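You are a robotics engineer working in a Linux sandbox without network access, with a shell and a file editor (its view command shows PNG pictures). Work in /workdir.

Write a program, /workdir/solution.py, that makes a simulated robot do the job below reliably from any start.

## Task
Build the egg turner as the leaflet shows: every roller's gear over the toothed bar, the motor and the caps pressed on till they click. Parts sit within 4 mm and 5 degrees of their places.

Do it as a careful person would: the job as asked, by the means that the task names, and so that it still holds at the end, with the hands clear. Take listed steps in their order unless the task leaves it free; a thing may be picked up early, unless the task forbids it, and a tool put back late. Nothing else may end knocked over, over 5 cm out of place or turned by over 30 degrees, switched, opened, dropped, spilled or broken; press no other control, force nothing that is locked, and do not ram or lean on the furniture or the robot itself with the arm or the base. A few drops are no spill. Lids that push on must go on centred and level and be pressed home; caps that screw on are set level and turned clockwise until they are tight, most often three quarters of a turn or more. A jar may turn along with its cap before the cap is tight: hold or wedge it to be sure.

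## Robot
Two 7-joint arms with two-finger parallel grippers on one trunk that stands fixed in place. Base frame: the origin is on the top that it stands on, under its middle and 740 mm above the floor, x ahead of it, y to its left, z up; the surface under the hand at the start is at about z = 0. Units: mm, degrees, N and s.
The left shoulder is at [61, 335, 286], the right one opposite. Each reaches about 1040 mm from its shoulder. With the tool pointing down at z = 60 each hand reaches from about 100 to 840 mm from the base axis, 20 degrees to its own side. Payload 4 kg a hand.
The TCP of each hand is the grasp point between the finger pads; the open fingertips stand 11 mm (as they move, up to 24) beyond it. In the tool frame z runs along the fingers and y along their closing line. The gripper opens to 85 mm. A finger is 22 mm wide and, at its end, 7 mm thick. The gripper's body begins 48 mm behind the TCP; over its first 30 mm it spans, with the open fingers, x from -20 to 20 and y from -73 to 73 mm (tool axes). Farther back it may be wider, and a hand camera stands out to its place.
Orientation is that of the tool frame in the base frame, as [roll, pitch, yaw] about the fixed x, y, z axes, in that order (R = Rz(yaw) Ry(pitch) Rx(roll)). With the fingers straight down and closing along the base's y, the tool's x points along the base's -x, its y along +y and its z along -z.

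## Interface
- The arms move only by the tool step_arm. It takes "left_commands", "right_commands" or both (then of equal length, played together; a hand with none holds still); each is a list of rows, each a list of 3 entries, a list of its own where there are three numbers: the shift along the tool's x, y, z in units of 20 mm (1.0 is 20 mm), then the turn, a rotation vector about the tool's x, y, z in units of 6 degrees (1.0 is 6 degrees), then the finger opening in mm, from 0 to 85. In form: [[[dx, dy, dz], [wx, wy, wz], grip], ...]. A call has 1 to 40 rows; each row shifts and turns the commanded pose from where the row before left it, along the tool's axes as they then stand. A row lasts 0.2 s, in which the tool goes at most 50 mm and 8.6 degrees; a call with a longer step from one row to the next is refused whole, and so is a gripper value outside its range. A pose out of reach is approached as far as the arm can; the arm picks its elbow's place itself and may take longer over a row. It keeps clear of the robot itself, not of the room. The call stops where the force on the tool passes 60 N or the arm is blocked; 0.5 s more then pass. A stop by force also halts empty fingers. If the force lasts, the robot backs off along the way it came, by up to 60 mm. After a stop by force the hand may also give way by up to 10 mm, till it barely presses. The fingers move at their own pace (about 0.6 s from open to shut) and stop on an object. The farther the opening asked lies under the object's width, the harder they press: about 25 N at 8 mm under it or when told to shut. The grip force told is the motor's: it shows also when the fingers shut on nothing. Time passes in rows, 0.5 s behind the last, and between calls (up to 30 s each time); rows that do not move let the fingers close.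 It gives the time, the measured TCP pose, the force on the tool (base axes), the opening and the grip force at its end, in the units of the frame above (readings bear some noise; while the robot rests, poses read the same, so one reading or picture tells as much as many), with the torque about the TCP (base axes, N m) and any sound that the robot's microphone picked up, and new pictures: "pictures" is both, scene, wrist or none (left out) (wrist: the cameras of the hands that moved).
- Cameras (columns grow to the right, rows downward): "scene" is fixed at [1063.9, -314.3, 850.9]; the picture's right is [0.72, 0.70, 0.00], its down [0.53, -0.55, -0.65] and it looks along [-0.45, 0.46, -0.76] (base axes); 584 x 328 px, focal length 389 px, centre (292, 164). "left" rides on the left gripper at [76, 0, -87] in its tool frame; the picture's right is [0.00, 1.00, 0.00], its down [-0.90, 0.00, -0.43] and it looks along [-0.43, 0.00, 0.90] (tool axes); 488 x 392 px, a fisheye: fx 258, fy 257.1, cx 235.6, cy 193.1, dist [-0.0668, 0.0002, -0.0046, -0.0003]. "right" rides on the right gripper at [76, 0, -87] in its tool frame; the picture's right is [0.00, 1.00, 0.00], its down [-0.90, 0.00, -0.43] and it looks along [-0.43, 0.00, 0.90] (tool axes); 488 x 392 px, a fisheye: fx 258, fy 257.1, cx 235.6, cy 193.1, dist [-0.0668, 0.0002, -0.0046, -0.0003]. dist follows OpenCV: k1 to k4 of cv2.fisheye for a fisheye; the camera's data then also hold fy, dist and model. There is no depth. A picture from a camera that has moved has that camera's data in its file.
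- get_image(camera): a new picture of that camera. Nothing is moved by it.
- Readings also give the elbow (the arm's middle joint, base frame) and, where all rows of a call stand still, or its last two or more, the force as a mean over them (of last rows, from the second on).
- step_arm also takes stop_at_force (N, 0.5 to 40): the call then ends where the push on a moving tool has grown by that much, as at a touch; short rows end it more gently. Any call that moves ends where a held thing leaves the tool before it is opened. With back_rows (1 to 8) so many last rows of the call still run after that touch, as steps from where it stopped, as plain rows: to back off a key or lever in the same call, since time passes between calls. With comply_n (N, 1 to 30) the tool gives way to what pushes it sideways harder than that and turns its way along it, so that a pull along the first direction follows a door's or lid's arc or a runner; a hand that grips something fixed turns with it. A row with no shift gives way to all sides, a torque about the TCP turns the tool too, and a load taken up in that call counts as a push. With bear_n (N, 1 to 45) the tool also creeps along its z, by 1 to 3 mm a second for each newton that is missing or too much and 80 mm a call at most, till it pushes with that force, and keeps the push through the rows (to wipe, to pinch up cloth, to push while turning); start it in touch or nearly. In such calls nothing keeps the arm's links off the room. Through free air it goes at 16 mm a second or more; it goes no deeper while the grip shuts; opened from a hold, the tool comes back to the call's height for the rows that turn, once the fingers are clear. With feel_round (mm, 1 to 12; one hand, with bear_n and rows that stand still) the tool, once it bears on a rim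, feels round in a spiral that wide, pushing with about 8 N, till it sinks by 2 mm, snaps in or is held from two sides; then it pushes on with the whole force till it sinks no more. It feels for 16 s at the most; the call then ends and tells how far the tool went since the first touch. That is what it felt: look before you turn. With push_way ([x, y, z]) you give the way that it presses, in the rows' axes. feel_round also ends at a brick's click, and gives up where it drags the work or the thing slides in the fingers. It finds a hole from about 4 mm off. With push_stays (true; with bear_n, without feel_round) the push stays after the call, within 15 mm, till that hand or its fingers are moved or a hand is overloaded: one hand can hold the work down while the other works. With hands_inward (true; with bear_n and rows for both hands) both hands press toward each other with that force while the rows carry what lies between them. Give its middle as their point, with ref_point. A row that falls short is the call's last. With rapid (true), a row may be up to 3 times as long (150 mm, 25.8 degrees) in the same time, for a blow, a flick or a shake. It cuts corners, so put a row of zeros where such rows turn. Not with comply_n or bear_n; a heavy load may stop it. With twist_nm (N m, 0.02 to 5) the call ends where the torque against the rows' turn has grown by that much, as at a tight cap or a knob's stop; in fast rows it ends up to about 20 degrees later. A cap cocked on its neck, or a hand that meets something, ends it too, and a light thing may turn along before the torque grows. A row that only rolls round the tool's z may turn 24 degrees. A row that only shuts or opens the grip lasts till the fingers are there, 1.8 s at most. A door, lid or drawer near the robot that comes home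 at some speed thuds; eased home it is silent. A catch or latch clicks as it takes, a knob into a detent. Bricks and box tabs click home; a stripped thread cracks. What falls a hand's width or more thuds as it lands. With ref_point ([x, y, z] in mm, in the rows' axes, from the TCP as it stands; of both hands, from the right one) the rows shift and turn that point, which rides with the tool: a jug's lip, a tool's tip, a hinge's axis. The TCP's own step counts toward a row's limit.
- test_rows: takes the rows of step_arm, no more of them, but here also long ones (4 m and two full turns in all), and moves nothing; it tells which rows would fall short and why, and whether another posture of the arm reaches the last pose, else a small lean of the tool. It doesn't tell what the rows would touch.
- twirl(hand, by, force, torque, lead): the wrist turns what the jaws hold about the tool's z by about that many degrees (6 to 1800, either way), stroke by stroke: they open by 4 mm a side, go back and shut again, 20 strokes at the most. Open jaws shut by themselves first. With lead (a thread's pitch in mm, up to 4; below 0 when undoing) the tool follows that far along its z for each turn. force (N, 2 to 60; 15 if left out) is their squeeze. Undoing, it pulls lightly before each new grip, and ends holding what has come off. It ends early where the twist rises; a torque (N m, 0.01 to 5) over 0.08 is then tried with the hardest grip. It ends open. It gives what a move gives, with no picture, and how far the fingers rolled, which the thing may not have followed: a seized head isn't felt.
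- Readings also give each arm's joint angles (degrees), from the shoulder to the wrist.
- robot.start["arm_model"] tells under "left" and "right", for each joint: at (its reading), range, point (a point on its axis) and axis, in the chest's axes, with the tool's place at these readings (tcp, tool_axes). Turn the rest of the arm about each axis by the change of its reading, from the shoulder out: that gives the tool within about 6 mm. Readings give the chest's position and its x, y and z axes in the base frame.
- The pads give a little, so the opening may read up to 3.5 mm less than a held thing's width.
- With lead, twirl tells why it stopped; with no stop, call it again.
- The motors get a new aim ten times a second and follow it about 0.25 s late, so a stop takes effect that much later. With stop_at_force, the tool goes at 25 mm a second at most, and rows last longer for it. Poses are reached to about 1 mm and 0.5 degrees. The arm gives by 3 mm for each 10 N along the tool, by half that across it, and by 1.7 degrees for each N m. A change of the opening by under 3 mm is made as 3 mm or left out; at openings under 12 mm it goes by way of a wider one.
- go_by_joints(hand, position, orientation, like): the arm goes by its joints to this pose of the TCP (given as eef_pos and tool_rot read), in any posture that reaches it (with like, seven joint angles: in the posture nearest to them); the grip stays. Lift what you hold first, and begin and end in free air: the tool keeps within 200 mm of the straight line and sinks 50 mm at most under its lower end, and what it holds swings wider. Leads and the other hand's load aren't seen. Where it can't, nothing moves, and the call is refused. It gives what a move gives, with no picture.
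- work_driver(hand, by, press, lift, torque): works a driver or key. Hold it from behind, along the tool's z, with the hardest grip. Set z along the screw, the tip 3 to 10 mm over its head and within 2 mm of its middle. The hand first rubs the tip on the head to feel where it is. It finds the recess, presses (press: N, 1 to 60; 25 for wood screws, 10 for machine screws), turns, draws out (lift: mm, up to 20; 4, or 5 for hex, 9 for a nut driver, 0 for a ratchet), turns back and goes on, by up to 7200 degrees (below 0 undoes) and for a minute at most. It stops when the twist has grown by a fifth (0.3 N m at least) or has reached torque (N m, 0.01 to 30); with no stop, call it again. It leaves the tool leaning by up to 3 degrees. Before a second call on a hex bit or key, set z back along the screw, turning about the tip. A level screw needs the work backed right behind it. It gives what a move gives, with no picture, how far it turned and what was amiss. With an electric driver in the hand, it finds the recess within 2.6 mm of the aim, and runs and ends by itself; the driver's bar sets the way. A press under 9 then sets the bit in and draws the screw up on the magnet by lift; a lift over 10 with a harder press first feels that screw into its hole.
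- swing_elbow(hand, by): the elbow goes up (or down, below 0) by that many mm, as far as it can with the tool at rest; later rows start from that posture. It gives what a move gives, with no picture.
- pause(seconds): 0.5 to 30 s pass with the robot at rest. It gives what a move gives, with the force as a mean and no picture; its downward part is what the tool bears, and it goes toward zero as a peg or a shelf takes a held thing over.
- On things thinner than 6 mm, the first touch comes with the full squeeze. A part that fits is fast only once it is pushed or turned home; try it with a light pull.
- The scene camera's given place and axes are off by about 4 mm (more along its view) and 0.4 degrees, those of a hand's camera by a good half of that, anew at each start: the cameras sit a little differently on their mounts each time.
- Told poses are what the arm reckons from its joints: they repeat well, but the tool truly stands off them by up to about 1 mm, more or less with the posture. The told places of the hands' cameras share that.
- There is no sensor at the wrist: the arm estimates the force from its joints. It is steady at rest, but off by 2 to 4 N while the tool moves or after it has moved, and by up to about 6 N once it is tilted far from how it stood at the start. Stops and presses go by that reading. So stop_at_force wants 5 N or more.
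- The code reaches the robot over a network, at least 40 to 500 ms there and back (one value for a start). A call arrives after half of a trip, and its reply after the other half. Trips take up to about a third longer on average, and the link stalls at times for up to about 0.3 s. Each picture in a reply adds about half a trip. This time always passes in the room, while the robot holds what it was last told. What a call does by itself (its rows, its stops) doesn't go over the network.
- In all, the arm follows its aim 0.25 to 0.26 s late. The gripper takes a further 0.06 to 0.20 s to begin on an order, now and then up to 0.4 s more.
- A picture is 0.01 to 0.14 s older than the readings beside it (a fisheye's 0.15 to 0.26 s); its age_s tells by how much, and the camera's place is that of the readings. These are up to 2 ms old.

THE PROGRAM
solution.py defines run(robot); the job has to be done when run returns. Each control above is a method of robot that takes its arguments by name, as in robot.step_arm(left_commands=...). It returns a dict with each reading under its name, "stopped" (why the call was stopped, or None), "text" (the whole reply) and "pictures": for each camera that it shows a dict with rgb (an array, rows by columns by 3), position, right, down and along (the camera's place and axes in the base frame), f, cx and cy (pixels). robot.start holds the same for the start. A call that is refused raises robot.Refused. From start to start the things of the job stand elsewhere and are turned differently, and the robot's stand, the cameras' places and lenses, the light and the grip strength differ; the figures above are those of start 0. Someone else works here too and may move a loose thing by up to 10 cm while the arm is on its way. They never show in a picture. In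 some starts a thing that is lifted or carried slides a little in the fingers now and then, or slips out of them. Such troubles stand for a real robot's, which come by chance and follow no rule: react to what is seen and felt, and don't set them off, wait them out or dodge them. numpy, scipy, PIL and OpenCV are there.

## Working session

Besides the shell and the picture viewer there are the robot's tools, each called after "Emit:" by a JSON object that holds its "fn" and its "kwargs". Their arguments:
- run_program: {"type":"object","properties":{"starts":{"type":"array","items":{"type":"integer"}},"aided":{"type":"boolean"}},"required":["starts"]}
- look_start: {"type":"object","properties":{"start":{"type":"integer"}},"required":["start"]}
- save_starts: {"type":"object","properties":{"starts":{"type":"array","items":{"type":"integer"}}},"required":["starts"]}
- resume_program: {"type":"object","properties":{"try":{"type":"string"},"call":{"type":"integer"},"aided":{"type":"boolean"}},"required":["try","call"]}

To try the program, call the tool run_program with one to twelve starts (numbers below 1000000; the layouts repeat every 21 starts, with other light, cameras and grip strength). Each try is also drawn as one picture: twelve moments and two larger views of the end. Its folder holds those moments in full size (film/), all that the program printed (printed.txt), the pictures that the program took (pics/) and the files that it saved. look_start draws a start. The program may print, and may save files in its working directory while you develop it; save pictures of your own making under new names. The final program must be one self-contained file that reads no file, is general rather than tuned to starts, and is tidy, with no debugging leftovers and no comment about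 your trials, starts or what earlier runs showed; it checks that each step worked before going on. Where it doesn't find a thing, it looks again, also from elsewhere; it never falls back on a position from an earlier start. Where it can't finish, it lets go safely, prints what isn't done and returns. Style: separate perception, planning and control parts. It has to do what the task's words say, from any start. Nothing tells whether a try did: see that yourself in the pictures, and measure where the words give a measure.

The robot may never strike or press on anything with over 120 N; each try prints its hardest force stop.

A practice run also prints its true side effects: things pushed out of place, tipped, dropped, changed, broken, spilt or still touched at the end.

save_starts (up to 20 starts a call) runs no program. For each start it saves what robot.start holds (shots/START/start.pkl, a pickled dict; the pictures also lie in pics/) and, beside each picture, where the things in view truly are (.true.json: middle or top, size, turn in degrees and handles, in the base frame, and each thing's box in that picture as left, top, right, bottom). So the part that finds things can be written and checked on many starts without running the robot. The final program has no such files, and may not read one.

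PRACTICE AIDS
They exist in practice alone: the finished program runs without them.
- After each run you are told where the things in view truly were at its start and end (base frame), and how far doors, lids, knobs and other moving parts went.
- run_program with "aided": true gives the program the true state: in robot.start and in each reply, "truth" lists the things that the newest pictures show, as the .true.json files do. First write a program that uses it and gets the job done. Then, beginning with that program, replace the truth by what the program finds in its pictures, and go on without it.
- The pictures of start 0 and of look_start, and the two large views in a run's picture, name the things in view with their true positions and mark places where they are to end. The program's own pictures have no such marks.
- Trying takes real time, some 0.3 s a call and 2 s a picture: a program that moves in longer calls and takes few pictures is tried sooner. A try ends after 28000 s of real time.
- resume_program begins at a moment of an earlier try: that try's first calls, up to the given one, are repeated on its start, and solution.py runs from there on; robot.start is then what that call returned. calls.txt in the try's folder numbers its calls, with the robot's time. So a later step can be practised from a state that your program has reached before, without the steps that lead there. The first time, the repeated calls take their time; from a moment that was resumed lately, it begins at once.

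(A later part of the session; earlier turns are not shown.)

```bash
cd /workdir; cat src/40_control.py src/50_job.py
```

```text
# ======================================================================================
# Control
# ======================================================================================

STIFFNESS = 2.1                 # of an arm that presses down, in N per mm


class Trouble(Exception):
    """A step didn't go as planned; the job backs off, looks and tries again."""


class Arm:
    """One arm with its gripper and its camera.

    Rows build on the pose last commanded, which the robot doesn't tell. aim is the arm's own
    account of it; each arrival, which scatters a little, corrects that account by a share.
    """

    def __init__(self, robot, side):
        self.robot, self.side = robot, side
        self.grip, self.clicks = 85.0, 0
        self._read(robot.start)
        self._forget_aim()
        picture = robot.start["pictures"][side]
        axes = Rotation.from_matrix(np.transpose([picture[k] for k in ("right", "down", "along")])).as_matrix()
        self.mount = inverse(self.pose) @ pose_of(axes, picture["position"])

    def _read(self, reply):
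        self.reply = reply
        rotation = Rotation.from_euler("xyz", reply[self.side + "_tool_rot"], degrees=True)
        self.pose = pose_of(rotation.as_matrix(), reply[self.side + "_eef_pos"])
        self.opening = reply[self.side + "_grip_width"]
        self.force = np.asarray(reply[self.side + "_force"], float)
        self.joints = np.asarray(reply[self.side + "_joint angles"], float)
        sounds = [line for line in reply["text"].lower().splitlines() if line.startswith("heard")]
        self.clicks += any(word in line for line in sounds for word in ("click", "snap"))

    def _forget_aim(self):
        self.aim, self.arrivals = self.pose, 0

    def _rows(self, way, pace):
        rows, last = [], self.aim
        for pose in way:
            step = six_of(inverse(last) @ pose)
            count = max(1, int(np.ceil(max(np.linalg.norm(step[:3]) / pace, np.linalg.norm(step[3:]) / 8.4))))
            for k in range(count):
                along = nudge(step * k / count)[:3, :3].T @ step[:3]
                rows.append([(along / count / 20).tolist(), (step[3:] / count / 6).tolist(), self.grip])
            last = pose
        return rows

    def move(self, *way, grip=None, still=0, pace=48.0, **options):
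        """Go through the poses in straight lines. Tells why the robot stopped, if it did."""
        self.grip = self.grip if grip is None else float(np.clip(grip, 0, 85))
        rows = self._rows(way, pace) + [[[0, 0, 0], [0, 0, 0], self.grip]] * still
        self.aim = way[-1] if way else self.aim
        while rows:
            batch, rows = rows[:40], rows[40:]
            wanted = {k: v for k, v in options.items() if k != "pictures" or not rows}
            try:
                self._read(self.robot.step_arm(**{self.side + "_commands": batch}, **wanted))
            except self.robot.Refused as refusal:
                self._forget_aim()
                raise Trouble(f"the {self.side} arm refused a move: {refusal}") from refusal
            if self.reply["stopped"]:
                self._forget_aim()
                return self.reply["stopped"]
        return None

    def miss(self, goal):
        """How far the tool is from a goal; a degree counts as two millimetres."""
        return float(np.linalg.norm(six_of(inverse(goal) @ self.pose) * (1, 1, 1, 2, 2, 2)))

    def go(self, *way, **options):
        """A move through free air, which has to arrive."""
        stopped = self.move(*way, **options)
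        if way and not stopped and self.miss(way[-1]) > 4:
            self._forget_aim()
            stopped = self.move(way[-1], **options)
        if stopped or (way and self.miss(way[-1]) > 6):
            self._forget_aim()
            raise Trouble(f"the {self.side} arm didn't arrive: {stopped or 'it fell short'}")
        if way:
            self.arrivals += 1
            self.aim = self.aim @ nudge(max(0.25, 1 / self.arrivals) * six_of(inverse(self.aim) @ self.pose))

    def travel(self, goal, **options):
        """Up, across at a clear height and down again."""
        start, end = raised(self.pose), raised(goal)
        way = [start, start] if start[2, 3] > self.pose[2, 3] + 1 else []
        way += route(self.side, start, end)
        self.go(*way, *([end, goal] if end[2, 3] > goal[2, 3] + 1 else []), **options)

    def view(self):
        return View(self.reply["pictures"][self.side], self.pose, self.mount, self.opening)

    def look(self, goal=None, direct=False, **options):
        """Come to rest, at a goal if there is one, and take a picture."""
        if goal is None or direct:
            self.go(*([] if goal is None else [goal]), still=3, pictures="wrist", **options)
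        else:
            self.travel(goal, still=3, pictures="wrist", **options)
        return self.view()

    def unwind(self, goal):
        """Go to a pose by the joints, into the plain posture with the elbow up."""
        sign, outward = (-1 if self.side == "left" else 1), bearing(self.side, goal)
        like = [sign * outward, 25, 0, 90, 0, 65, sign * wrap(yaw_of(goal) - outward)]
        orientation = Rotation.from_matrix(goal[:3, :3]).as_euler("xyz", degrees=True)
        try:
            self._read(self.robot.go_by_joints(hand=self.side, position=goal[:3, 3].tolist(),
                                               orientation=orientation.tolist(), like=like))
        except self.robot.Refused as refusal:
            raise Trouble(f"the {self.side} arm can't change its posture: {refusal}") from refusal
        self._forget_aim()

    @property
    def park_pose(self):
        return hand_pose((480, 480 if self.side == "left" else -480, 280), 0)

    def feel(self, goal, force=6.0, pace=4.0, **options):
        """Move slowly toward a goal till something is touched. Tells how far over the goal it ended."""
        self.move(goal, stop_at_force=force, pace=pace, still=1, **options)
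        return self.pose[2, 3] - goal[2, 3]

    def press(self, forces, **options):
        """Bear down with one force after the other till a click is heard; then ease off."""
        clicks = self.clicks
        for force in forces:
            stopped = self.move(still=8, bear_n=force, push_way=(-self.pose[2, :3]).tolist(), **options)
            if stopped or self.clicks > clicks:
                break
        self._forget_aim()
        self.move(shift(z=max(0.0, self.force[2] - 3) / STIFFNESS) @ self.pose, pace=5)
        self._forget_aim()
# ======================================================================================
# The job
# ======================================================================================

SURVEY = (("right", -200), ("right", 40), ("left", 480), ("left", 260))
KIT = ((BAR, 1), (ROLLER, 6), (KEEPER, 2), (DIVIDER, 2), (DRIVE_ARM, 1), (MOTOR, 1), (CAP, 4))
# How high over its seat a part is still free of it.
ENTRY = {BAR: 10, ROLLER: 28, KEEPER: 22, CAP: 14, MOTOR: 12, DRIVE_ARM: 18, DIVIDER: 23}
TRIES = (0.0, 0.8, -0.8)        # how far a part is shifted along its length at each try to seat it
TROUBLES_PER_STEP = 10


class Job:
    """Works through the leaflet's steps with one arm at a time, while the other waits aside."""

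    def __init__(self, robot):
        self.arms = {side: Arm(robot, side) for side in SHOULDERS}
        self.world, self.active = World(), None
        self.task = None                # the move under way, once its part is in the hand
        self.taken = self.hold = None   # that part's pose in the hand: as it was gripped, and as last seen
        self.misses = self.surveys = 0

    @property
    def held(self):
        return self.task and self.task.thing

    # ---- Arms -------------------------------------------------------------------------

    def use(self, side):
        """Give one arm the work space, after the other has left it."""
        arm = self.arms[side]
        if self.active not in (None, arm):
            self.active.travel(self.active.park_pose)
        self.active = arm
        if abs(arm.joints[2]) > 70 and self.held is None:
            arm.go(raised(arm.pose, 230))
            arm.unwind(arm.park_pose)
        return arm

    def sides(self):
        return {side: 0.0 if arm is self.active else 1.5 for side, arm in self.arms.items()}

    # ---- Looking ----------------------------------------------------------------------

    def get_ready(self):
        """Bring both arms into a plain posture, and find the cameras' seats and the kit."""
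        for arm in self.arms.values():
            arm.unwind(arm.park_pose)
        views = []
        for side in ("right", "left"):
            arm = self.use(side)
            own = [arm.look(camera_pose((610, y, 380), 0, 12), grip=85) for s, y in SURVEY if s == side]
            self.calibrate(arm, views + own)
            for view in own:
                view.mount = arm.mount
            views += own
        self.take_stock(views)

    def calibrate(self, arm, views):
        frame = find_base(views, self.world, FRAME)
        if frame is None:
            raise Trouble("the frame isn't in sight")
        middle = frame[:3, 3] + (0, 0, 120)
        poses = [hand_pose(middle, yaw) for yaw in (-60, 20, 100)] + [camera_pose(middle + (-100, 0, 130), 0, 35)]
        close = [arm.look(pulled_in(arm.side, pose)) for pose in poses]
        arm.mount, self.world.frame = fit_mount(close, frame)

    def take_stock(self, views):
        """Find the frame, the board and all loose parts anew."""
        world = self.world
        world.loose = []
        for kind in (FRAME, BOARD):
            pose = find_base(views, world, kind)
            if pose is None:
                raise Trouble(f"the {kind.name} isn't in sight")
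            setattr(world, kind.name, pose)
        for kind, count in KIT:
            count -= sum(thing.kind is kind for thing in world.fitted + [self.held] if thing)
            world.loose += [Thing(kind, fit.pose) for fit in (search(views, world, kind, count) if count else [])]

    def survey(self):
        """Look over the whole table again, each time from other places."""
        x, dy, height = ((610, 0, 380), (660, -90, 300), (560, 90, 300))[self.surveys % 3]
        self.surveys += 1
        stations = SURVEY if self.active.side == "right" else SURVEY[:1:-1] + SURVEY[1::-1]
        self.take_stock([self.use(side).look(pulled_in(side, camera_pose((x, y + dy, height), 0, 12)), grip=85)
                         for side, y in stations])

    def examine(self, thing, side, yaw):
        """Look closely at a loose part, and follow it if it has been moved."""
        arm, small = self.use(side), thing.kind in (CAP, MOTOR)
        for _ in range(3):
            target = thing.pose[:3, 3]
            stations = ((150, 30, 25), (160, 0, -25)) if small else ((230, 20, 55), (210, 15, -55))
            views = [arm.look(look_pose(side, target, yaw, *station), grip=85) for station in stations]
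            fit = refind(views, self.world, thing)
            if fit is None:
                views.append(arm.look(look_pose(side, target, bearing(side, thing.pose), 300, 10)))
                fit = refind(views, self.world, thing)
            if fit is None:
                break
            thing.pose = fit.pose
            if np.linalg.norm(fit.pose[:3, 3] - target) < 25:
                return views
        self.world.loose.remove(thing)
        raise Trouble(f"a {thing.kind.name} isn't where it was")

    def watch_frame(self, view):
        """Bring the frame's pose up to date, with a wider look if it has been moved."""
        arm, world = self.active, self.world
        held = [] if self.held is None else [(self.held.kind.shape, view.hand @ self.hold)]
        pose = track_frame([view], world, held)
        if pose is not None:
            world.frame = pose
            return
        above = camera_pose(world.frame[:3, 3] + (50, 0, 340), 0, 5)
        pose = find_base([arm.look(pulled_in(arm.side, above))], world, FRAME)
        if pose is not None:
            world.frame = pose
        raise Trouble("the frame has been moved")

    def watch_held(self, view):
        """Bring the held part's pose in the hand up to date."""
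        fit, slid = fit_held(view, self.held.kind, self.taken, self.world.scene())
        print("  held", round(fit.support, 2), round(fit.ends, 2), fit.seen, "SLID" * slid, six_of(inverse(self.taken) @ fit.pose))
        if fit.support < 0.4:
            raise Trouble(f"the {self.held.kind.name} isn't in the hand as it was")
        self.hold, self.taken = fit.pose, fit.pose if slid else self.taken

    def check(self, thing):
        """Look from the side whether a part sits in its seat; if it doesn't, it counts as loose again."""
        arm, world, yaw = self.active, self.world, yaw_of(self.active.pose)
        target, views = (world.frame @ thing.pose)[:3, 3], []
        inward = np.sign((world.frame[:2, 3] - target[:2]) @ heading(yaw + 90) + 1e-6)
        for station in ((200, 20, 60 * inward), (190, 5, -15 * inward)):
            views.append(arm.look(look_pose(arm.side, target, yaw, *station), grip=85))
            self.watch_frame(views[-1])
            fit = fit_seated(views, world, thing)
            off = offset(thing.kind, fit.pose, world.frame @ thing.seat)
            print("  check", thing.kind.name, round(fit.support, 2), round(fit.ends, 2), fit.seen, six_of(inverse(world.frame @ thing.seat) @ fit.pose), round(off, 1))
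            if convincing(fit) and fit.score > 0.85 and off < SEAT_TOLERANCE:
                thing.pose = shift(x=(inverse(world.frame) @ fit.pose)[0, 3] - thing.seat[0, 3]) @ thing.seat
                return
        world.unfit(thing, fit.pose)
        raise Trouble(f"a {thing.kind.name} doesn't sit in its place")

    # ---- Handling ---------------------------------------------------------------------

    def choose(self, kind, seats):
        """Pick the next loose part and look at it."""
        things = [thing for thing in self.world.loose if thing.kind is kind]
        plans = [plan for thing in things for plan in [plan_seating(self.world, thing, seats, self.sides())] if plan]
        if plans and not things[-1].disturbed:
            move = min(plans, key=lambda plan: plan[0])[1]
        else:
            move = plan_move(self.world, things[-1], seats, self.sides())
        if move:
            return move.thing, self.examine(move.thing, move.side, yaw_of(move.thing.pose @ move.grasp.hold))
        side = min(SHOULDERS, key=lambda s: np.linalg.norm(things[-1].pose[:3, 3] - SHOULDERS[s]))
        return things[-1], self.examine(things[-1], side, bearing(side, things[-1].pose))

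    def plan(self, thing, seats, views):
        """Plan a part's move; the hand that is to make it takes its own look first."""
        side = self.active.side
        move = plan_move(self.world, thing, seats, self.sides())
        if move and move.side != side:
            views = self.examine(thing, move.side, yaw_of(thing.pose @ move.grasp.hold))
            move = plan_move(self.world, thing, seats, {move.side: 0.0, side: 50.0})
        if move is None:
            self.world.loose.remove(thing)
            raise Trouble(f"there is no way to take the {thing.kind.name}")
        return move, views

    def pick(self, move, views):
        """Look once more from just over the part, take it and lift it."""
        arm, thing, grasp = self.use(move.side), move.thing, move.grasp
        top = apply(thing.pose, thing.kind.shape.corners)[:, 2].max()
        hand = thing.pose @ grasp.hold
        rise = top + 8 - apply(hand, gripper_shape(int(grasp.opening)).corners)[:, 2].min()
        view = arm.look(shift(z=rise) @ hand, grip=grasp.opening)
        pose = confirm(views, view, self.world, thing)
        if pose is None:
            raise Trouble(f"the {thing.kind.name} has been moved")
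        thing.pose, hand = pose, pose @ grasp.hold
        arm.move(shift(z=rise - 3) @ hand)
        if arm.feel(hand) > 2.5:
            raise Trouble(f"the fingers met something over the {thing.kind.name}")
        hold = inverse(arm.pose) @ thing.pose
        arm.move(grip=0, still=1)
        if not grasp.width - 4.5 < arm.opening < grasp.width + 3:
            arm.move(grip=max(grasp.opening, arm.opening + 6), still=1)
            raise Trouble(f"the fingers didn't shut on the {thing.kind.name}")
        self.task, self.misses = move, 0
        self.taken = self.hold = gripped(thing.kind, grasp, hold)
        self.world.loose.remove(thing)
        arm.go(shift(z=20) @ arm.pose, pace=7)

    def let_go(self, opening):
        """Open a little and draw the fingers straight up."""
        arm, thing, self.task = self.active, self.held, None
        thing.pose, thing.disturbed = arm.pose @ self.hold, True
        self.world.loose.append(thing)
        arm.move(grip=opening, still=1)
        arm.move(shift(z=25) @ arm.pose, pace=8)

    def set_down(self, goal):
        arm, thing, hand = self.active, self.held, goal @ inverse(self.hold)
        arm.travel(shift(z=15) @ hand)
        arm.feel(hand, pace=2.5)
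        self.let_go(self.task.grasp.opening)
        if thing.kind is CAP and tilt_of(thing.pose) < 45:
            thing.pose = flat(*thing.pose[:2, 3], self.world.level + CAP.height)

    def line_up(self, goal):
        """Hold the part over a place in the frame and look at both, till they agree."""
        arm, kind = self.active, self.held.kind
        lift = shift(z=68 - apply(goal, kind.shape.corners)[:, 2].min())
        for direct in (False, True, True):
            hand = self.world.frame @ goal @ inverse(self.hold)
            if not reaches(arm.side, hand, margin=8):
                self.misses = len(TRIES)
                raise Trouble(f"the {kind.name} can't be brought to its place as it is held")
            view = arm.look(lift @ hand, direct)
            self.watch_held(view)
            self.watch_frame(view)
            if offset(kind, view.hand @ self.hold, lift @ self.world.frame @ goal) < 3:
                break

    def lower(self, goal):
        """Bring the held part down into its seat. Tells how high over that the hand came to rest.

        The bar comes down clear of the rear wall, and then lets that wall guide it into its channel.
        """
        arm, kind = self.active, self.held.kind
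        first, last = (shift(y=-2.5), shift(y=0.5)) if kind is BAR else (np.eye(4), np.eye(4))
        self.line_up(first @ goal)
        goal = goal @ shift(x=TRIES[self.misses])
        over, hand = (self.world.frame @ step @ goal @ inverse(self.hold) for step in (first, last))
        arm.go(shift(z=ENTRY[kind] + 2) @ over, shift(z=ENTRY[kind]) @ hand, still=1, pace=15)
        gap = arm.feel(shift(z=-0.5) @ hand, pace=2.5) - 0.5
        print("  down", kind.name, (arm.pose - hand)[:3, 3], arm.force, arm.reply["stopped"] is not None)
        return gap

    def press_home(self, thing):
        """Press a cap or the motor with the fingertips. Tells whether it has clicked or is down."""
        arm, clicks = self.active, self.active.clicks
        opening, top = (20, MOTOR_TOP) if thing.kind is MOTOR else (0, CAP.shape.high[2])
        place = apply(self.world.frame @ thing.seat, (0, 0, top + fingertip(opening)))
        hand = hand_pose(place, yaw_of(arm.pose))
        arm.go(shift(z=30) @ hand)
        arm.go(shift(z=14) @ hand, grip=opening, still=5)
        arm.feel(shift(z=-3) @ hand)
        print("  touch", arm.pose[2, 3] - place[2])
        arm.press((25, 35, 45))
        gap = arm.pose[2, 3] - place[2]
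        print("  pushed", gap, arm.clicks - clicks, arm.force)
        arm.move(shift(z=25) @ arm.pose, pace=8)
        return arm.clicks > clicks or abs(gap) < 1.5

    def insert(self):
        """Put the held part into its seat, press it on if it is to click, and check it."""
        arm, move, world = self.active, self.task, self.world
        thing, clicks, snaps = move.thing, arm.clicks, move.thing.kind in (CAP, MOTOR)
        gap = self.lower(move.goal)
        if snaps:
            if gap > 5.5:
                arm.press((10,), feel_round=3)
            if arm.clicks == clicks:
                arm.press((14, 20, 26))
            print("  pressed", arm.clicks - clicks, (arm.pose @ self.hold - world.frame @ move.goal)[:3, 3], arm.force)
        elif gap < 3.5:
            fit, _ = fit_held(arm.look(), thing.kind, self.hold, world.scene())
            gap = overhang(thing.kind, arm.pose @ fit.pose, world.frame @ move.goal) if convincing(fit) else gap
            print("  gap", round(gap, 1), round(fit.support, 2))
        if not snaps and gap > 3.5:
            raise Trouble(f"the {thing.kind.name} didn't go down into its place")
        self.let_go(arm.opening + (4 if thing.kind is ROLLER else 8))
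        self.finish(thing, move.seat, arm.clicks > clicks)

    def finish(self, thing, seat, clicked):
        """Check a part that has been left in a seat, and press it home if it has yet to click."""
        self.world.fit(thing, seat)
        self.check(thing)
        if thing.kind in (CAP, MOTOR) and not clicked and not self.press_home(thing):
            self.world.unfit(thing, self.world.frame @ thing.pose)
            raise Trouble(f"the {thing.kind.name} didn't click")

    def recover(self):
        """After a trouble: get the hand clear, and find out whether it still holds its part."""
        arm, move = self.active, self.task
        if move:
            self.misses += 1
            if arm.opening < max(move.grasp.width - 4.5, 1.5):
                self.let_go(move.grasp.opening)
                move.thing.pose = fallen(self.world, move.thing)
        arm.move(shift(z=15) @ arm.pose, pace=5)
        arm.move(raised(arm.pose))

    # ---- Steps ------------------------------------------------------------------------

    def advance(self, kind, seats):
        """Bring one part of a kind into a seat, or nearer to that."""
        if self.task is None:
            if not any(thing.kind is kind for thing in self.world.loose):
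                self.survey()
            if not any(thing.kind is kind for thing in self.world.loose):
                raise Trouble(f"no {kind.name} is in sight")
            thing, views = self.choose(kind, seats)
            seat = seat_under(self.world, thing, seats)
            if seat is not None:
                return self.finish(thing, seat, clicked=False)
            self.pick(*self.plan(thing, seats, views))
        if self.task.seat is None:
            self.set_down(self.task.goal)
        elif self.misses < len(TRIES):
            self.insert()
        else:
            self.set_down(plan_putting_aside(self.world, self.task, self.hold))

    def build(self, kind):
        """Do one step of the leaflet."""
        troubles = 0
        for _ in range(40):
            seats = open_seats(self.world, kind)
            if not seats:
                return
            try:
                if kind is DRIVE_ARM and self.task is None:
                    self.check(next(thing for thing in self.world.fitted if thing.kind is BAR))
                    seats = open_seats(self.world, kind)
                self.advance(kind, seats)
            except Trouble as trouble:
                print(f"Trouble: {trouble}.")
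                troubles += 1
                self.recover()
                if troubles > TROUBLES_PER_STEP:
                    break
        raise Trouble(f"the {kind.name} couldn't be fitted")

    def run(self):
        self.get_ready()
        for kind in SEATS:
            self.build(kind)
        self.active.travel(self.active.park_pose)


def run(robot):
    Job(robot).run()
```

```bash
cd /workdir; cat src/20_see.py src/25_find.py
```

```text
# ======================================================================================
# Perception: pictures, and fitting a shape's outline to them
# ======================================================================================

def tint(name, rgb, even=False):
    """A picture that is bright where the named colour is; even takes the shading out of it."""
    red, green, blue = np.moveaxis(rgb, -1, 0)
    if name == "white":
        return np.minimum(np.minimum(red, green), blue)
    if name == "dark":
        return -(red + green + blue) / 3
    if name == "soot":
        return -rgb.max(-1) - np.maximum(red - blue, 0)
    if name == "any":
        return rgb
    value = {"yellow": (red + green) / 2 - blue, "red": red - green, "orange": red - blue,
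             "blue": blue - red, "green": green - red}[name]
    return value * 200 / (rgb.max(-1) + 40) if even else value


class View:
    """One picture of a hand's fisheye camera, with the pose that the hand had."""

    def __init__(self, picture, hand, mount, opening):
        self.rgb = np.asarray(picture["rgb"], np.float32)[..., :3]
        self.focal = np.array([picture["f"], picture.get("fy", picture["f"])])
        self.centre = np.array([picture["cx"], picture["cy"]])
        self.dist = np.asarray(picture.get("dist", np.zeros(4)), float)
        self.hand, self.mount = hand, mount
        self.gripper = gripper_shape(int(np.clip(round(opening), 0, 85)))
        self._tints = {}

    @property
    def camera(self):
        return self.hand @ self.mount

    @property
    def eye(self):
        return self.camera[:3, 3]

    def tint(self, name, even=False):
        if (name, even) not in self._tints:
            self._tints[name, even] = np.atleast_3d(tint(name, self.rgb, even))
        return self._tints[name, even]

    def _stretch(self, angle):
        return np.polyval(np.r_[self.dist[::-1], 1.0], angle * angle)

    def project(self, points, camera=None):
        local = apply(inverse(self.camera if camera is None else camera), points)
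        radius = np.linalg.norm(local[..., :2], axis=-1) + 1e-9
        angle = np.minimum(np.arctan2(radius, local[..., 2]), 1.45)
        return self.centre + self.focal * local[..., :2] * (angle * self._stretch(angle) / radius)[..., None]

    def rays(self, pixels):
        offset = (np.asarray(pixels, float) - self.centre) / self.focal
        radius = np.linalg.norm(offset, axis=-1) + 1e-9
        angle = radius
        for _ in range(8):
            angle = np.minimum(radius / self._stretch(angle), 1.45)
        local = np.concatenate([offset * (np.sin(angle) / radius)[..., None], np.cos(angle)[..., None]], -1)
        return local @ self.camera[:3, :3].T

    def inside(self, pixels, margin=4):
        size = np.array(self.rgb.shape[1::-1])
        return ((pixels >= margin) & (pixels < size - margin)).all(-1) & (
            np.linalg.norm(pixels - self.centre, axis=-1) < 0.9 * self.focal[0])

    def nearest(self, rays, scene):
        """How far each ray gets before the hand or a thing of the scene stops it (None: nothing does)."""
        if scene is None:
            return np.full(len(rays), np.inf)
        depth = self.gripper.cast(self.hand, self.eye, rays)
        for shape, pose in scene:
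            depth = np.minimum(depth, shape.cast(pose, self.eye, rays))
        return depth

    def shows(self, points, scene=(), slack=1.0):
        sight = points - self.eye
        distance = np.linalg.norm(sight, axis=-1)
        seen = self.inside(self.project(points))
        seen[seen] = self.nearest((sight / distance[:, None])[seen], scene) > distance[seen] - slack
        return seen

    def sample(self, image, pixels):
        places = [pixels[..., 1], pixels[..., 0]]
        return np.stack([map_coordinates(image[..., c], places, order=1, mode="nearest")
                         for c in range(image.shape[2])], -1)


def outline(view, shape, pose, scene, clearing=2.5):
    """Which edge points of a shape the view shows on its outline, with their pixels and outward normals."""
    facing = np.einsum("nkj,nj->nk", shape.normals, apply(inverse(pose), view.eye) - shape.points) > 0
    rim = np.nonzero(facing[:, 0] != facing[:, 1])[0]
    points = apply(pose, shape.points[rim])
    pixels = view.project(points)
    along, outward = (view.project(points + 0.1 * d @ pose[:3, :3].T) - pixels
                      for d in (shape.tangents[rim], shape.normals[rim].sum(1)))
    length = np.linalg.norm(along, axis=1)
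    normals = along[:, ::-1] * (1, -1) / (length[:, None] + 1e-12)
    normals *= np.sign((normals * outward).sum(1))[:, None]
    keep = view.inside(pixels) & (length > 0.015)
    rim, points, pixels, normals = rim[keep], points[keep], pixels[keep], normals[keep]
    distance = np.linalg.norm(points - view.eye, axis=1)
    keep = np.ones(len(rim), bool)
    for offset in (0.3, clearing, -0.3, -clearing):
        rays = view.rays(pixels[keep] + offset * normals[keep])
        own, other = shape.cast(pose, view.eye, rays, coloured_only=offset > 0), view.nearest(rays, scene)
        if offset > 0:
            keep[keep] = (other > distance[keep] - 2) & (own >= other)
        else:
            keep[keep] = (other > np.minimum(own, distance[keep]) - 2) & (own > distance[keep] - 2 + 10 * offset)
    return rim[keep], pixels[keep], normals[keep]


def find_edges(view, image, pixels, normals, reach):
    """Along each normal: how far off the strongest edge lies, and how strong it is."""
    steps = np.arange(-reach - 1, reach + 1.01, 0.25)
    line = pixels[:, None] + normals[:, None] * steps[:, None]
    across = normals[:, None, ::-1] * (1, -1)
    profile = np.mean([view.sample(image, line + k * across) for k in (-1, 0, 1)], axis=0)
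    fall = profile[:, :-6] - profile[:, 6:]
    fall = fall[..., 0] if image.shape[2] == 1 else np.linalg.norm(fall, axis=2)
    best, rows = fall[:, 1:-1].argmax(1) + 1, np.arange(len(pixels))
    before, peak, after = (fall[rows, best + k] for k in (-1, 0, 1))
    offset = steps[3:-3][best] + 0.25 * np.clip((after - before) / (4 * peak - 2 * (before + after) + 1e-9), -1, 1)
    return offset, np.where((peak >= before) & (peak >= after), peak, 0.0)


@dataclasses.dataclass
class Marks:
    points: np.ndarray          # on a shape's outline, in its own coordinates
    edges: np.ndarray           # the pixels of the edges next to them
    normals: np.ndarray
    found: np.ndarray           # whether that edge is strong enough to count
    across: np.ndarray          # whether the outline runs across the shape's length there


def edge_marks(view, kind, pose, scene, reach):
    marks = []
    for shape, colour in kind.layers:
        rim, pixels, normals = outline(view, shape, pose, scene)
        offset, strength = find_edges(view, view.tint(colour, even=reach > 2), pixels, normals, reach)
        marks.append((shape.points[rim], pixels + normals * offset[:, None], normals,
                      strength > kind.contrast, np.abs(shape.tangents[rim, 0]) < 0.5))
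    return Marks(*(np.concatenate(column) for column in zip(*marks)))


def edge_misses(view, marks, pose, mount):
    misses = ((marks.edges - view.project(apply(pose, marks.points), view.hand @ mount)) * marks.normals).sum(1)
    return misses[marks.found]


def adjust(misses, state, slack, reach):
    """One robust least-squares step toward the state that makes the misses small."""
    miss = misses(state)
    slope = np.column_stack([(miss - misses(state + step)) / 0.01 for step in 0.01 * np.eye(len(state))])
    change = np.zeros(len(state))
    for scale in np.geomspace(reach, max(0.4, reach / 5), 6):
        weight = 1 / (1 + ((miss - slope @ change) / scale) ** 2)
        normal = slope.T @ (slope * weight[:, None]) + np.diag(slack ** -2.0)
        change = np.linalg.solve(normal, slope.T @ (weight * miss) - state / slack ** 2)
    return state + change


@dataclasses.dataclass
class Fit:
    pose: np.ndarray
    seen: int = 0               # how many outline points were expected in the pictures
    support: float = 0.0        # the share of them that the pictures bear out
    ends: float = 0.0           # that share among the points at the shape's ends

    @property
    def score(self):
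        return (self.support + 0.3 * self.ends) * min(1.0, self.seen / 20)


def fit_outline(views, kind, guess, slack, scene=(), reaches=(8, 5, 3, 2, 1.5)):
    """Move a shape till its outline lies on the edges in the views.

    slack tells how far the guess may be off: three shifts and three turns in the shape's axes.
    The state's last entry is the blur's share: how much wider than its shape a thing looks.
    """
    slack, state = np.r_[slack, 0.3], np.zeros(7)
    for reach in reaches:
        marks = [edge_marks(view, kind, guess @ nudge(state), scene, reach) for view in views]
        found, across = np.concatenate([m.found for m in marks]), np.concatenate([m.across for m in marks])
        if found.sum() < 8:
            return Fit(guess @ nudge(state), len(found))

        def misses(x):
            pose = guess @ nudge(x)
            return np.concatenate([edge_misses(v, m, pose, v.mount) for v, m in zip(views, marks)]) - x[6]

        state = adjust(misses, state, slack, reach)
    miss = np.full(len(found), np.inf)
    miss[found] = np.abs(misses(state))
    ends = np.mean(miss[across] < 1.5 * kind.tolerance) if across.sum() > 1 else 0.5
    return Fit(guess @ nudge(state), len(found), float(np.mean(miss < kind.tolerance)), float(ends))


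def fit_mount(views, frame):
    """Fit the camera's seat on its hand, and the frame's pose, to the frame and the open pads."""
    slack = np.array([20, 20, 5, 0.05, 0.05, 10, 0.3, 3, 3, 5, 0.5, 0.5, 0.5, 0.3])
    told, state = views[0].mount, np.zeros(len(slack))
    for reach in (10, 6, 4, 3, 2, 1.5):
        frame_marks = [edge_marks(view, FRAME, frame @ nudge(state), (), reach) for view in views]
        pad_marks = [edge_marks(view, OPEN_PADS, view.hand, None, reach) for view in views]

        def misses(x):
            pose, mount = frame @ nudge(x), told @ nudge(x[7:])
            return np.concatenate(
                [edge_misses(v, m, pose, mount) - x[6] for v, m in zip(views, frame_marks)]
                + [edge_misses(v, m, v.hand, mount) - x[13] for v, m in zip(views, pad_marks)])

        state = adjust(misses, state, slack, reach)
        for view in views:
            view.mount = told @ nudge(state[7:])
    return told @ nudge(state[7:]), frame @ nudge(state)


# ======================================================================================
# Perception: finding things
# ======================================================================================

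WORK_AREA = ((385, 880), (-420, 700))


class TopMap:
    """The views' pixels laid on a level plane: rows run along x and columns along y."""

    def __init__(self, views, z, cell, area=WORK_AREA, hidden=()):
        self.cell, self.z, self.origin = cell, z, np.array([area[0][0], area[1][0]], float)
        x, y = np.meshgrid(*(np.arange(low, high, cell) for low, high in area), indexing="ij")
        points = np.stack([x, y, np.full(x.shape, z)], -1).reshape(-1, 3)
        rgb, best = np.zeros((len(points), 3), np.float32), np.zeros(len(points))
        self.eyes = np.zeros((len(points), 3))
        for view in views:
            sight = points - view.eye
            sharpness = -sight[:, 2] / (sight * sight).sum(1)
            take = np.nonzero(sharpness > best)[0]
            take = take[view.shows(points[take], hidden, slack=-1000)]
            rgb[take] = view.sample(view.rgb, view.project(points[take]))
            best[take], self.eyes[take] = sharpness[take], view.eye
        self.rgb, self.seen = rgb.reshape(*x.shape, 3), (best > 0).reshape(x.shape)
        self.eyes = self.eyes.reshape(*x.shape, 3)

    def place(self, row, column):
        return np.r_[self.origin + self.cell * np.array([row, column]), self.z]

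    def blurred(self, image, radius):
        return cv2.GaussianBlur(image.astype(np.float32), (0, 0), radius / self.cell)

    def moved(self, image, offset):
        """The image as read at an offset (mm) from each cell."""
        move = np.float32([[1, 0, -offset[1] / self.cell], [0, 1, -offset[0] / self.cell]])
        return cv2.warpAffine(image, move, image.shape[::-1], borderMode=cv2.BORDER_REPLICATE)

    def spots(self, image, radius, ring, rank=0):
        """How much a round spot is brighter than its ring, leaving out the rank brightest parts of that."""
        soft = self.blurred(image, radius / 2)
        around = [self.moved(soft, ring * heading(angle)) for angle in range(0, 360, 30)]
        return soft - np.sort(around, axis=0)[-1 - rank]

    def peaks(self, score, spacing, count):
        """The best places of a score that lie apart, with their cells."""
        score, found = np.where(self.seen, score, -np.inf), []
        rows, columns = np.indices(score.shape)
        while len(found) < count and score.max() > 0:
            cell = np.unravel_index(score.argmax(), score.shape)
            found.append((self.place(*cell), cell))
            score[np.hypot(rows - cell[0], columns - cell[1]) < spacing / self.cell] = -np.inf
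        return found


def heading(angle):
    return np.array([np.cos(np.radians(angle)), np.sin(np.radians(angle))])


def hue_within(rgb, hues):
    hue = cv2.cvtColor(np.atleast_3d(rgb).astype(np.float32), cv2.COLOR_RGB2HSV)[..., 0]
    return np.abs(wrap(hue - np.mean(hues))) < (hues[1] - hues[0]) / 2


def rectangle_scores(top, image, length, width, yaws):
    """For each cell: how well a rectangle there stands out from a band around it, and at which yaw."""
    rows, columns = image.shape
    span = int(np.hypot(rows, columns)) + 2
    layers = np.dstack([image * top.seen, top.seen]).astype(np.float32)
    best, best_yaw = np.zeros(image.shape, np.float32), np.zeros(image.shape)
    band = np.clip(width, 6, 12)

    def total(turned, grow):
        size = [2 * int(round(max(0, side / 2 + grow) / top.cell)) + 1 for side in (width, length)]
        return cv2.boxFilter(turned, -1, size, normalize=False, borderType=cv2.BORDER_CONSTANT), np.prod(size)

    for yaw in yaws:
        matrix = cv2.getRotationMatrix2D((columns / 2, rows / 2), -yaw, 1)
        matrix[:, 2] += (span - columns) / 2, (span - rows) / 2
        turned = cv2.warpAffine(layers, matrix, (span, span))
        inside, cells = total(turned, 0)
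        outside = total(turned, band + 2)[0] - total(turned, 2)[0]
        if width > 4 * band:
            core, core_cells = total(turned, -band)
            inside, cells = inside - core, cells - core_cells
        score = inside[..., 0] / (inside[..., 1] + 1) - outside[..., 0] / (outside[..., 1] + 1)
        score *= np.clip(inside[..., 1] / cells, 0, 1) ** (3 if width > 4 * band else 0.5)
        score = cv2.warpAffine(score, matrix, (columns, rows), flags=cv2.WARP_INVERSE_MAP | cv2.INTER_LINEAR)
        best_yaw[score > best], best = yaw, np.maximum(best, score)
    return best, best_yaw


def oblong_guesses(views, kind, board_z, count, area, same):
    """Poses where an oblong thing may lie, from its colour alone."""
    body = np.vstack(kind.shape.solids[:kind.shape.coloured])
    low, high = body.min(0), body.max(0)
    length, width = (high - low)[:2]
    middle = np.r_[(low + high)[:2] / 2, min(high[2] / 2, 10)]
    top = TopMap(views, board_z + kind.height + middle[2], 4 if width > 50 else 2.5, area, same)
    image = tint(kind.colour, top.rgb, even=True)
    if kind.hues:
        image = np.maximum(image, 0) * hue_within(top.rgb, kind.hues)
    yaws = np.arange(-20, 21, 1.0) if kind is BOARD else np.arange(-90, 90, 2.0 if length > 200 else 3.0)
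    score, yaw = rectangle_scores(top, image, length, max(width, 7), yaws)
    guesses = []
    for _ in range(count):
        for place, cell in top.peaks(score, 1, 1):
            centre = flat(*place, yaw[cell])
            guesses.append([centre @ turn("z", flip) @ shift(*-middle)
                            for flip in ((0,) if kind.reversible else (0, 180))])
            cells = np.stack(np.indices(score.shape), -1) * top.cell + top.origin
            local = (cells - place[:2]) @ centre[:2, :2]
            score[(np.abs(local) < (0.8 * length, width / 2 + 12)).all(-1)] = 0
    return guesses


def motor_guesses(views, board_z, count, area, scene):
    """Poses where a brass spot stands between two dark screws."""
    top = TopMap(views, board_z + MOTOR_TOP, 1.0, area, scene)
    brass = top.spots(tint("yellow", top.rgb), 3.5, 13) * (top.blurred(top.seen, 5) > 0.9)
    brass = cv2.dilate(np.maximum(brass, 0), cv2.getStructuringElement(cv2.MORPH_ELLIPSE, (17, 17)))
    light = top.rgb.mean(-1) + 30
    screw = cv2.dilate(np.maximum(top.spots(-np.log(light), 2, 4.5, rank=4), 0), np.ones((3, 3)))
    yaws = np.arange(-90, 90, 3)
    offsets = [apply(turn("z", yaw), SCREWS[0])[:2] for yaw in yaws]
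    pairs = np.array([top.blurred(np.minimum(top.moved(screw, o), top.moved(screw, -o)), 1) for o in offsets])
    return [[flat(*place, yaws[pairs[:, cell[0], cell[1]].argmax()]) @ shift(z=-MOTOR_TOP)]
            for place, cell in top.peaks(brass * (pairs.max(0) + 0.1), 25, count)]


def cap_guesses(views, board_z, count, area, scene):
    """Places of small dark things, sharply edged all round, that belong to no known thing."""
    found = []
    for view in views:
        near = [(max(low, middle - 220), min(high, middle + 220)) for (low, high), middle in zip(area, view.eye)]
        if min(high - low for low, high in near) < 30:
            continue
        top = TopMap([view], board_z + 7, 1.0, near, scene)
        clear = cv2.erode(top.seen.astype(np.float32), np.ones((7, 7)))
        light = top.blurred(np.log(np.maximum(-tint("soot", top.rgb), 0) + 40), 0.8)
        steps = []
        for angle in np.arange(0, 360, 22.5):
            way = heading(angle)
            rise = (top.moved(light, 1.8 * way) - top.moved(light, -1.8 * way)) * clear
            steps.append(np.max([top.moved(rise, radius * way) for radius in (7.5, 9, 10.5, 12)], axis=0))
        score = np.sort(steps, axis=0)[3:8].mean(0) * clear
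        found += [(place, float(score[cell])) for place, cell in top.peaks(top.blurred(score, 1), 15, count)]
    kept = []
    for place, score in sorted(found, key=lambda item: -item[1]):
        if all(np.linalg.norm(place - other) > 15 for other, _ in kept):
            kept.append((place, score))
    return kept[:count]
```

```bash
cd /workdir; cat src/28_world.py
```

```text
# ======================================================================================
# Perception: what is where
# ======================================================================================

@dataclasses.dataclass(eq=False)
class Thing:
    kind: Kind
    pose: np.ndarray            # in the base frame; once fitted, in the frame's own coordinates
    seat: np.ndarray = None     # the place in the frame that it fills
    disturbed: bool = False     # whether the robot has had it in hand, so that it comes next


class World:
    """The board, the frame, the loose parts and the parts that sit in the frame."""

    def __init__(self):
        self.board = self.frame = None
        self.loose, self.fitted = [], []

    @property
    def level(self):
        """The height of the board's top."""
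        return BOARD_THICKNESS if self.frame is None else self.frame[2, 3] - 1.0

    def fit(self, thing, seat):
        self.loose.remove(thing)
        self.fitted.append(thing)
        thing.pose = thing.seat = seat

    def unfit(self, thing, pose):
        self.fitted.remove(thing)
        self.loose.append(thing)
        thing.pose, thing.seat = pose, None

    def scene(self, without=None, kind=None):
        """The shapes and poses of what stands on the board, or of one kind of it."""
        things = [(t, t.pose) for t in self.loose] + [(t, self.frame @ t.pose) for t in self.fitted]
        scene = [(t.kind.shape, pose) for t, pose in things if t is not without and kind in (None, t.kind)]
        if kind is None and self.frame is not None and without is not FRAME:
            scene.append((FRAME.shape, self.frame))
        if kind is None and self.board is not None:
            scene.append((RESTS, self.board))
        return scene

    def obstacles(self, without=None):
        table = (TABLE_SHAPE, shift(z=self.level - BOARD_THICKNESS))
        return self.scene(without) + [(BOARD.shape, self.board), table]

    def ground(self, places, without=None):
        """The height of whatever lies at these (x, y) places."""
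        obstacles, down = self.obstacles(without), np.array([[0.0, 0.0, -1.0]])
        return np.array([200 - min(shape.cast(pose, np.r_[place[:2], 200], down)[0] for shape, pose in obstacles)
                         for place in places])


def area_round(place, radius):
    return tuple((max(low, middle - radius), min(high, middle + radius))
                 for (low, high), middle in zip(WORK_AREA, place))


def brightness(views, pose, points):
    """The mean brightness that the views show at some points of a thing; nan if none shows them."""
    points, seen = apply(pose, points), []
    for view in views:
        seen += list(view.sample(view.rgb, view.project(points[view.shows(points)])).mean(-1))
    return np.mean(seen) if seen else np.nan


def gear_first(views, pose):
    """Of a roller's two ways round, the one whose gear looks the darker."""
    other = pose @ flat(-10.5, 0, 0, 180)
    gear = [(x, y, 11.5) for x in (65, 67, 69) for y in (-4, 0, 4)]
    return other if brightness(views, other, gear) < brightness(views, pose, gear) else pose


def closed_end_first(views, pose):
    """Of a lying cap's two ways round, the one that has the groove under its head."""
    def groove(candidate):
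        angles = np.radians(np.arange(-40, 41, 10))
        rings = [[(-8.2 * np.cos(a), 8.2 * np.sin(a), z) for a in angles] for z in (1.3, 3.3, 5.0)]
        before, middle, head = (np.log(brightness(views, candidate, ring) + 10) for ring in rings)
        return before + head - 2 * middle

    other = pose @ turn("x", 180)
    return other if groove(other) > groove(pose) else pose


def hole_up(views, pose):
    """Whether a standing cap shows its hole."""
    rings = [[(*(radius * heading(a)), 7.5) for a in range(0, 360, 30)] for radius in (1.5, 5.5)]
    return brightness(views, pose, rings[0]) < 0.6 * brightness(views, pose, rings[1])


def resting(world, kind, pose, eye, without):
    """The pose moved along the line of sight to where it would lie on what is below it."""
    length = kind.shape.high[0] if kind not in (CAP, MOTOR) else 0.0
    along = np.linspace(-length, length, 27 if length else 1)
    lowest = -apply(pose_of(pose[:3, :3], (0, 0, 0)), kind.shape.corners)[:, 2].min()
    sight, pitch = (pose[:3, 3] - eye) / (pose[2, 3] - eye[2]), 0.0
    for _ in range(2):
        ground = world.ground(apply(pose, np.outer(along, (1, 0, 0))), without)
        pitches = np.linspace(-20, 20, 81) if length else np.zeros(1)
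        heights = (ground + np.outer(np.tan(np.radians(pitches)), along)).max(1) + 1e-3 * np.abs(pitches)
        pitch = pitches[heights.argmin()]
        pose = shift(*(sight * (heights.min() + lowest - pose[2, 3]))) @ pose
    return pose @ turn("y", pitch)


def best_of(fits):
    return max(fits, key=lambda fit: fit.score)


def fit_cap(views, world, place, without=None):
    """Fit a cap near a place: standing, upside down or lying on its side."""
    scene, eye = world.scene(without), views[-1].eye
    standing = fit_outline(views, CAP, resting(world, CAP, flat(*place), eye, without),
                           (5, 5, 1, 0.01, 0.01, 0.01), scene, (5, 3, 2, 1.5))
    middle = resting(world, CAP, flat(*place) @ turn("y", 90), eye, without)[:3, 3]
    lying = best_of([fit_outline(views, CAP, flat(*middle, yaw) @ turn("y", 90), (1, 5, 5, 15, 0.01, 0.01),
                                 scene, (5, 3, 2, 1.5)) for yaw in range(0, 180, 30)])
    if lying.support > standing.support + 0.05:
        return dataclasses.replace(lying, pose=closed_end_first(views, lying.pose))
    if hole_up(views, standing.pose):
        return dataclasses.replace(standing, pose=standing.pose @ turn("y", 180))
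    return standing


def fit_loose(views, world, kind, guesses, without=None, tilting=3.0):
    """The best fit of a loose part, begun from each guess."""
    if kind is CAP:
        return best_of([fit_cap(views, world, guess[:3, 3], without) for guess in guesses])
    slack = (6, 6, 2, 8, 8, 8) if kind is MOTOR else (10, 10, 4, 0.1, tilting, 5)
    reaches = (5, 4, 3, 2, 1.5) if kind is MOTOR else (8, 5, 3, 2, 1.5)
    scene = world.scene(without)
    fit = best_of([fit_outline(views, kind, guess, slack, scene, reaches) for guess in guesses])
    if tilt_of(fit.pose) < 6:
        level = flat(*fit.pose[:3, 3], yaw_of(fit.pose))
        level = fit_outline(views, kind, level, (3, 3, 3, 0.01, 0.01, 3), scene, (3, 2, 1.5))
        fit = level if level.support > fit.support - 0.06 else fit
    return dataclasses.replace(fit, pose=gear_first(views, fit.pose)) if kind is ROLLER else fit


def convincing(fit):
    return fit.support > 0.55 and fit.seen >= 20


def search(views, world, kind, count, area=WORK_AREA, without=None):
    """Fits of up to count parts of a kind that aren't yet known, the likeliest first."""
    scene, found = world.scene(without), []
    if kind is CAP:
        groups = [[flat(*place)] for place, _ in cap_guesses(views, world.level, count + 4, area, scene)]
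    elif kind is MOTOR:
        groups = [[pose @ turn("z", yaw) for yaw in (0, 45, 90, 135)]
                  for pose, in motor_guesses(views, world.level, 3, area, scene)]
    else:
        groups = oblong_guesses(views, kind, world.level, count + 1, area, world.scene(without, kind))
    for guesses in groups:
        eye = min((view.eye for view in views), key=lambda e: np.linalg.norm(e - guesses[0][:3, 3]))
        near = [view for view in views if np.linalg.norm((view.eye - guesses[0][:3, 3])[:2]) < 0.9 * view.eye[2]]
        fit = fit_loose(near or views, world, kind, guesses, without, tilting=0.3)
        if fit.support < 0.75 and kind is not CAP:
            lowered = [resting(world, kind, guess, eye, without) for guess in guesses]
            fit = best_of([fit, fit_loose(near or views, world, kind, lowered, without)])
        others = [pose for _, pose in world.scene(without, kind)] + [other.pose for other in found]
        if convincing(fit) and all(np.linalg.norm(fit.pose[:3, 3] - pose[:3, 3]) > 12 for pose in others):
            found.append(fit)
        if len(found) == count:
            break
    return found


def refind(views, world, thing):
    """A loose part's fit where it was last seen, or near there; None if the views don't show it."""
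    fit = fit_loose(views, world, thing.kind, [thing.pose], thing)
    if fit.support > 0.7 and fit.ends >= 0.4 and convincing(fit):
        return fit
    area = area_round(thing.pose[:3, 3], 130 + thing.kind.shape.high[0])
    fit = best_of([fit] + search(views, world, thing.kind, 1, area, thing))
    return fit if convincing(fit) else None


def confirm(views, last, world, thing):
    """A part's pose from all the views, if the last of them still shows it there; else None."""
    slack = (2, 2, 1, 0.01, 0.01, 0.01 if thing.kind is CAP else 1)
    scene = world.scene(thing)
    if fit_outline([last], thing.kind, thing.pose, slack, scene, (4, 2, 1.5)).score < 0.55:
        return None
    return fit_outline(views + [last], thing.kind, thing.pose, slack, scene, (3, 2, 1.5)).pose


def fallen(world, thing):
    """Where a part that has left the hand may have come to lie."""
    pose = flat(*thing.pose[:3, 3], yaw_of(thing.pose))
    return resting(world, thing.kind, pose, pose[:3, 3] + (0, 0, 100), thing)


def fit_seated(views, world, thing):
    """The fit of a part that should sit in the frame: it leaves little play but along its length."""
    slack = (1, 1, 0.5, 0.01, 0.01, 0.01) if thing.kind is CAP else (2, 1, 0.3, 0.01, 0.05, 0.5)
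    return fit_outline(views, thing.kind, world.frame @ thing.pose, slack, world.scene(thing), (3, 2, 1.5))


def end_shifts(kind, pose, seat):
    ends = [(x, 0, 0) for x in (kind.shape.low[0], kind.shape.high[0])]
    return apply(pose, ends) - apply(seat, ends)


def offset(kind, pose, seat):
    """How far the worse end of a part is from where it belongs."""
    return float(np.linalg.norm(end_shifts(kind, pose, seat), axis=1).max())


def overhang(kind, pose, seat):
    """How far the higher end of a part is over its seat."""
    return float(end_shifts(kind, pose, seat)[:, 2].max())


def find_base(views, world, kind):
    """The pose of the frame or of the board, or None."""
    last = world.frame if kind is FRAME else world.board
    guesses = [] if last is None else [last]
    guesses += oblong_guesses(views, kind, world.level, 1, WORK_AREA, ())[0]
    slack = (15, 15, 3 if kind is FRAME else 0.01, 0.01, 0.01, 5)
    fits = []
    for guess in guesses:
        fitted = [(thing.kind.shape, guess @ thing.pose) for thing in world.fitted]
        fits.append(fit_outline(views, kind, guess, slack, fitted if kind is FRAME else world.scene(),
                                (12, 8, 5, 3, 2, 1.5)))
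    return best_of(fits).pose if convincing(best_of(fits)) else None


def track_frame(views, world, held=()):
    """The frame's pose if it still stands about where it stood, else None."""
    fit = fit_outline(views, FRAME, world.frame, (3, 3, 0.3, 0.01, 0.01, 1.5), world.scene(FRAME) + list(held),
                      (4, 2, 1.5))
    return fit.pose if convincing(fit) else None


def fit_held(view, kind, expected, scene):
    """How a part sits between the pads, and whether it has slid there: they leave it free in their plane."""
    sideways, upright = (int(np.argmax(np.abs(expected[row, :3]))) for row in (1, 2))
    slack = np.array([0.8, 0.8, 0.8, 0.2, 0.2, 0.2])
    slack[upright], slack[sideways], slack[3 + sideways] = 0.4, 0.3, 0.3
    if kind is CAP:
        kind = dataclasses.replace(kind, layers=((kind.shape, "any"),), contrast=15)
    fit = fit_outline([view], kind, view.hand @ expected, slack, scene, (3, 2, 1.5))
    slid = False
    if fit.support < 0.8 or fit.ends < 0.5:
        slack[:3], slack[sideways], slack[3 + sideways] = 3.0, 0.3, 1.0 if kind is CAP else 3.0
        pitches = (0,) if fit.support > 0.5 else (0, -8, 8, -20, 20)
        slides = [shift(z=20) @ turn("y", pitch) @ shift(x, 0, z - 20) @ expected
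                  for pitch in pitches for x, z in ((0, 0), (0, 5), (-7, 0), (7, 0))]
        wide = best_of([fit_outline([view], kind, view.hand @ pose, slack, scene) for pose in slides])
        if wide.score > fit.score + 0.1:
            fit, slid = wide, True
    return dataclasses.replace(fit, pose=inverse(view.hand) @ fit.pose), slid
```

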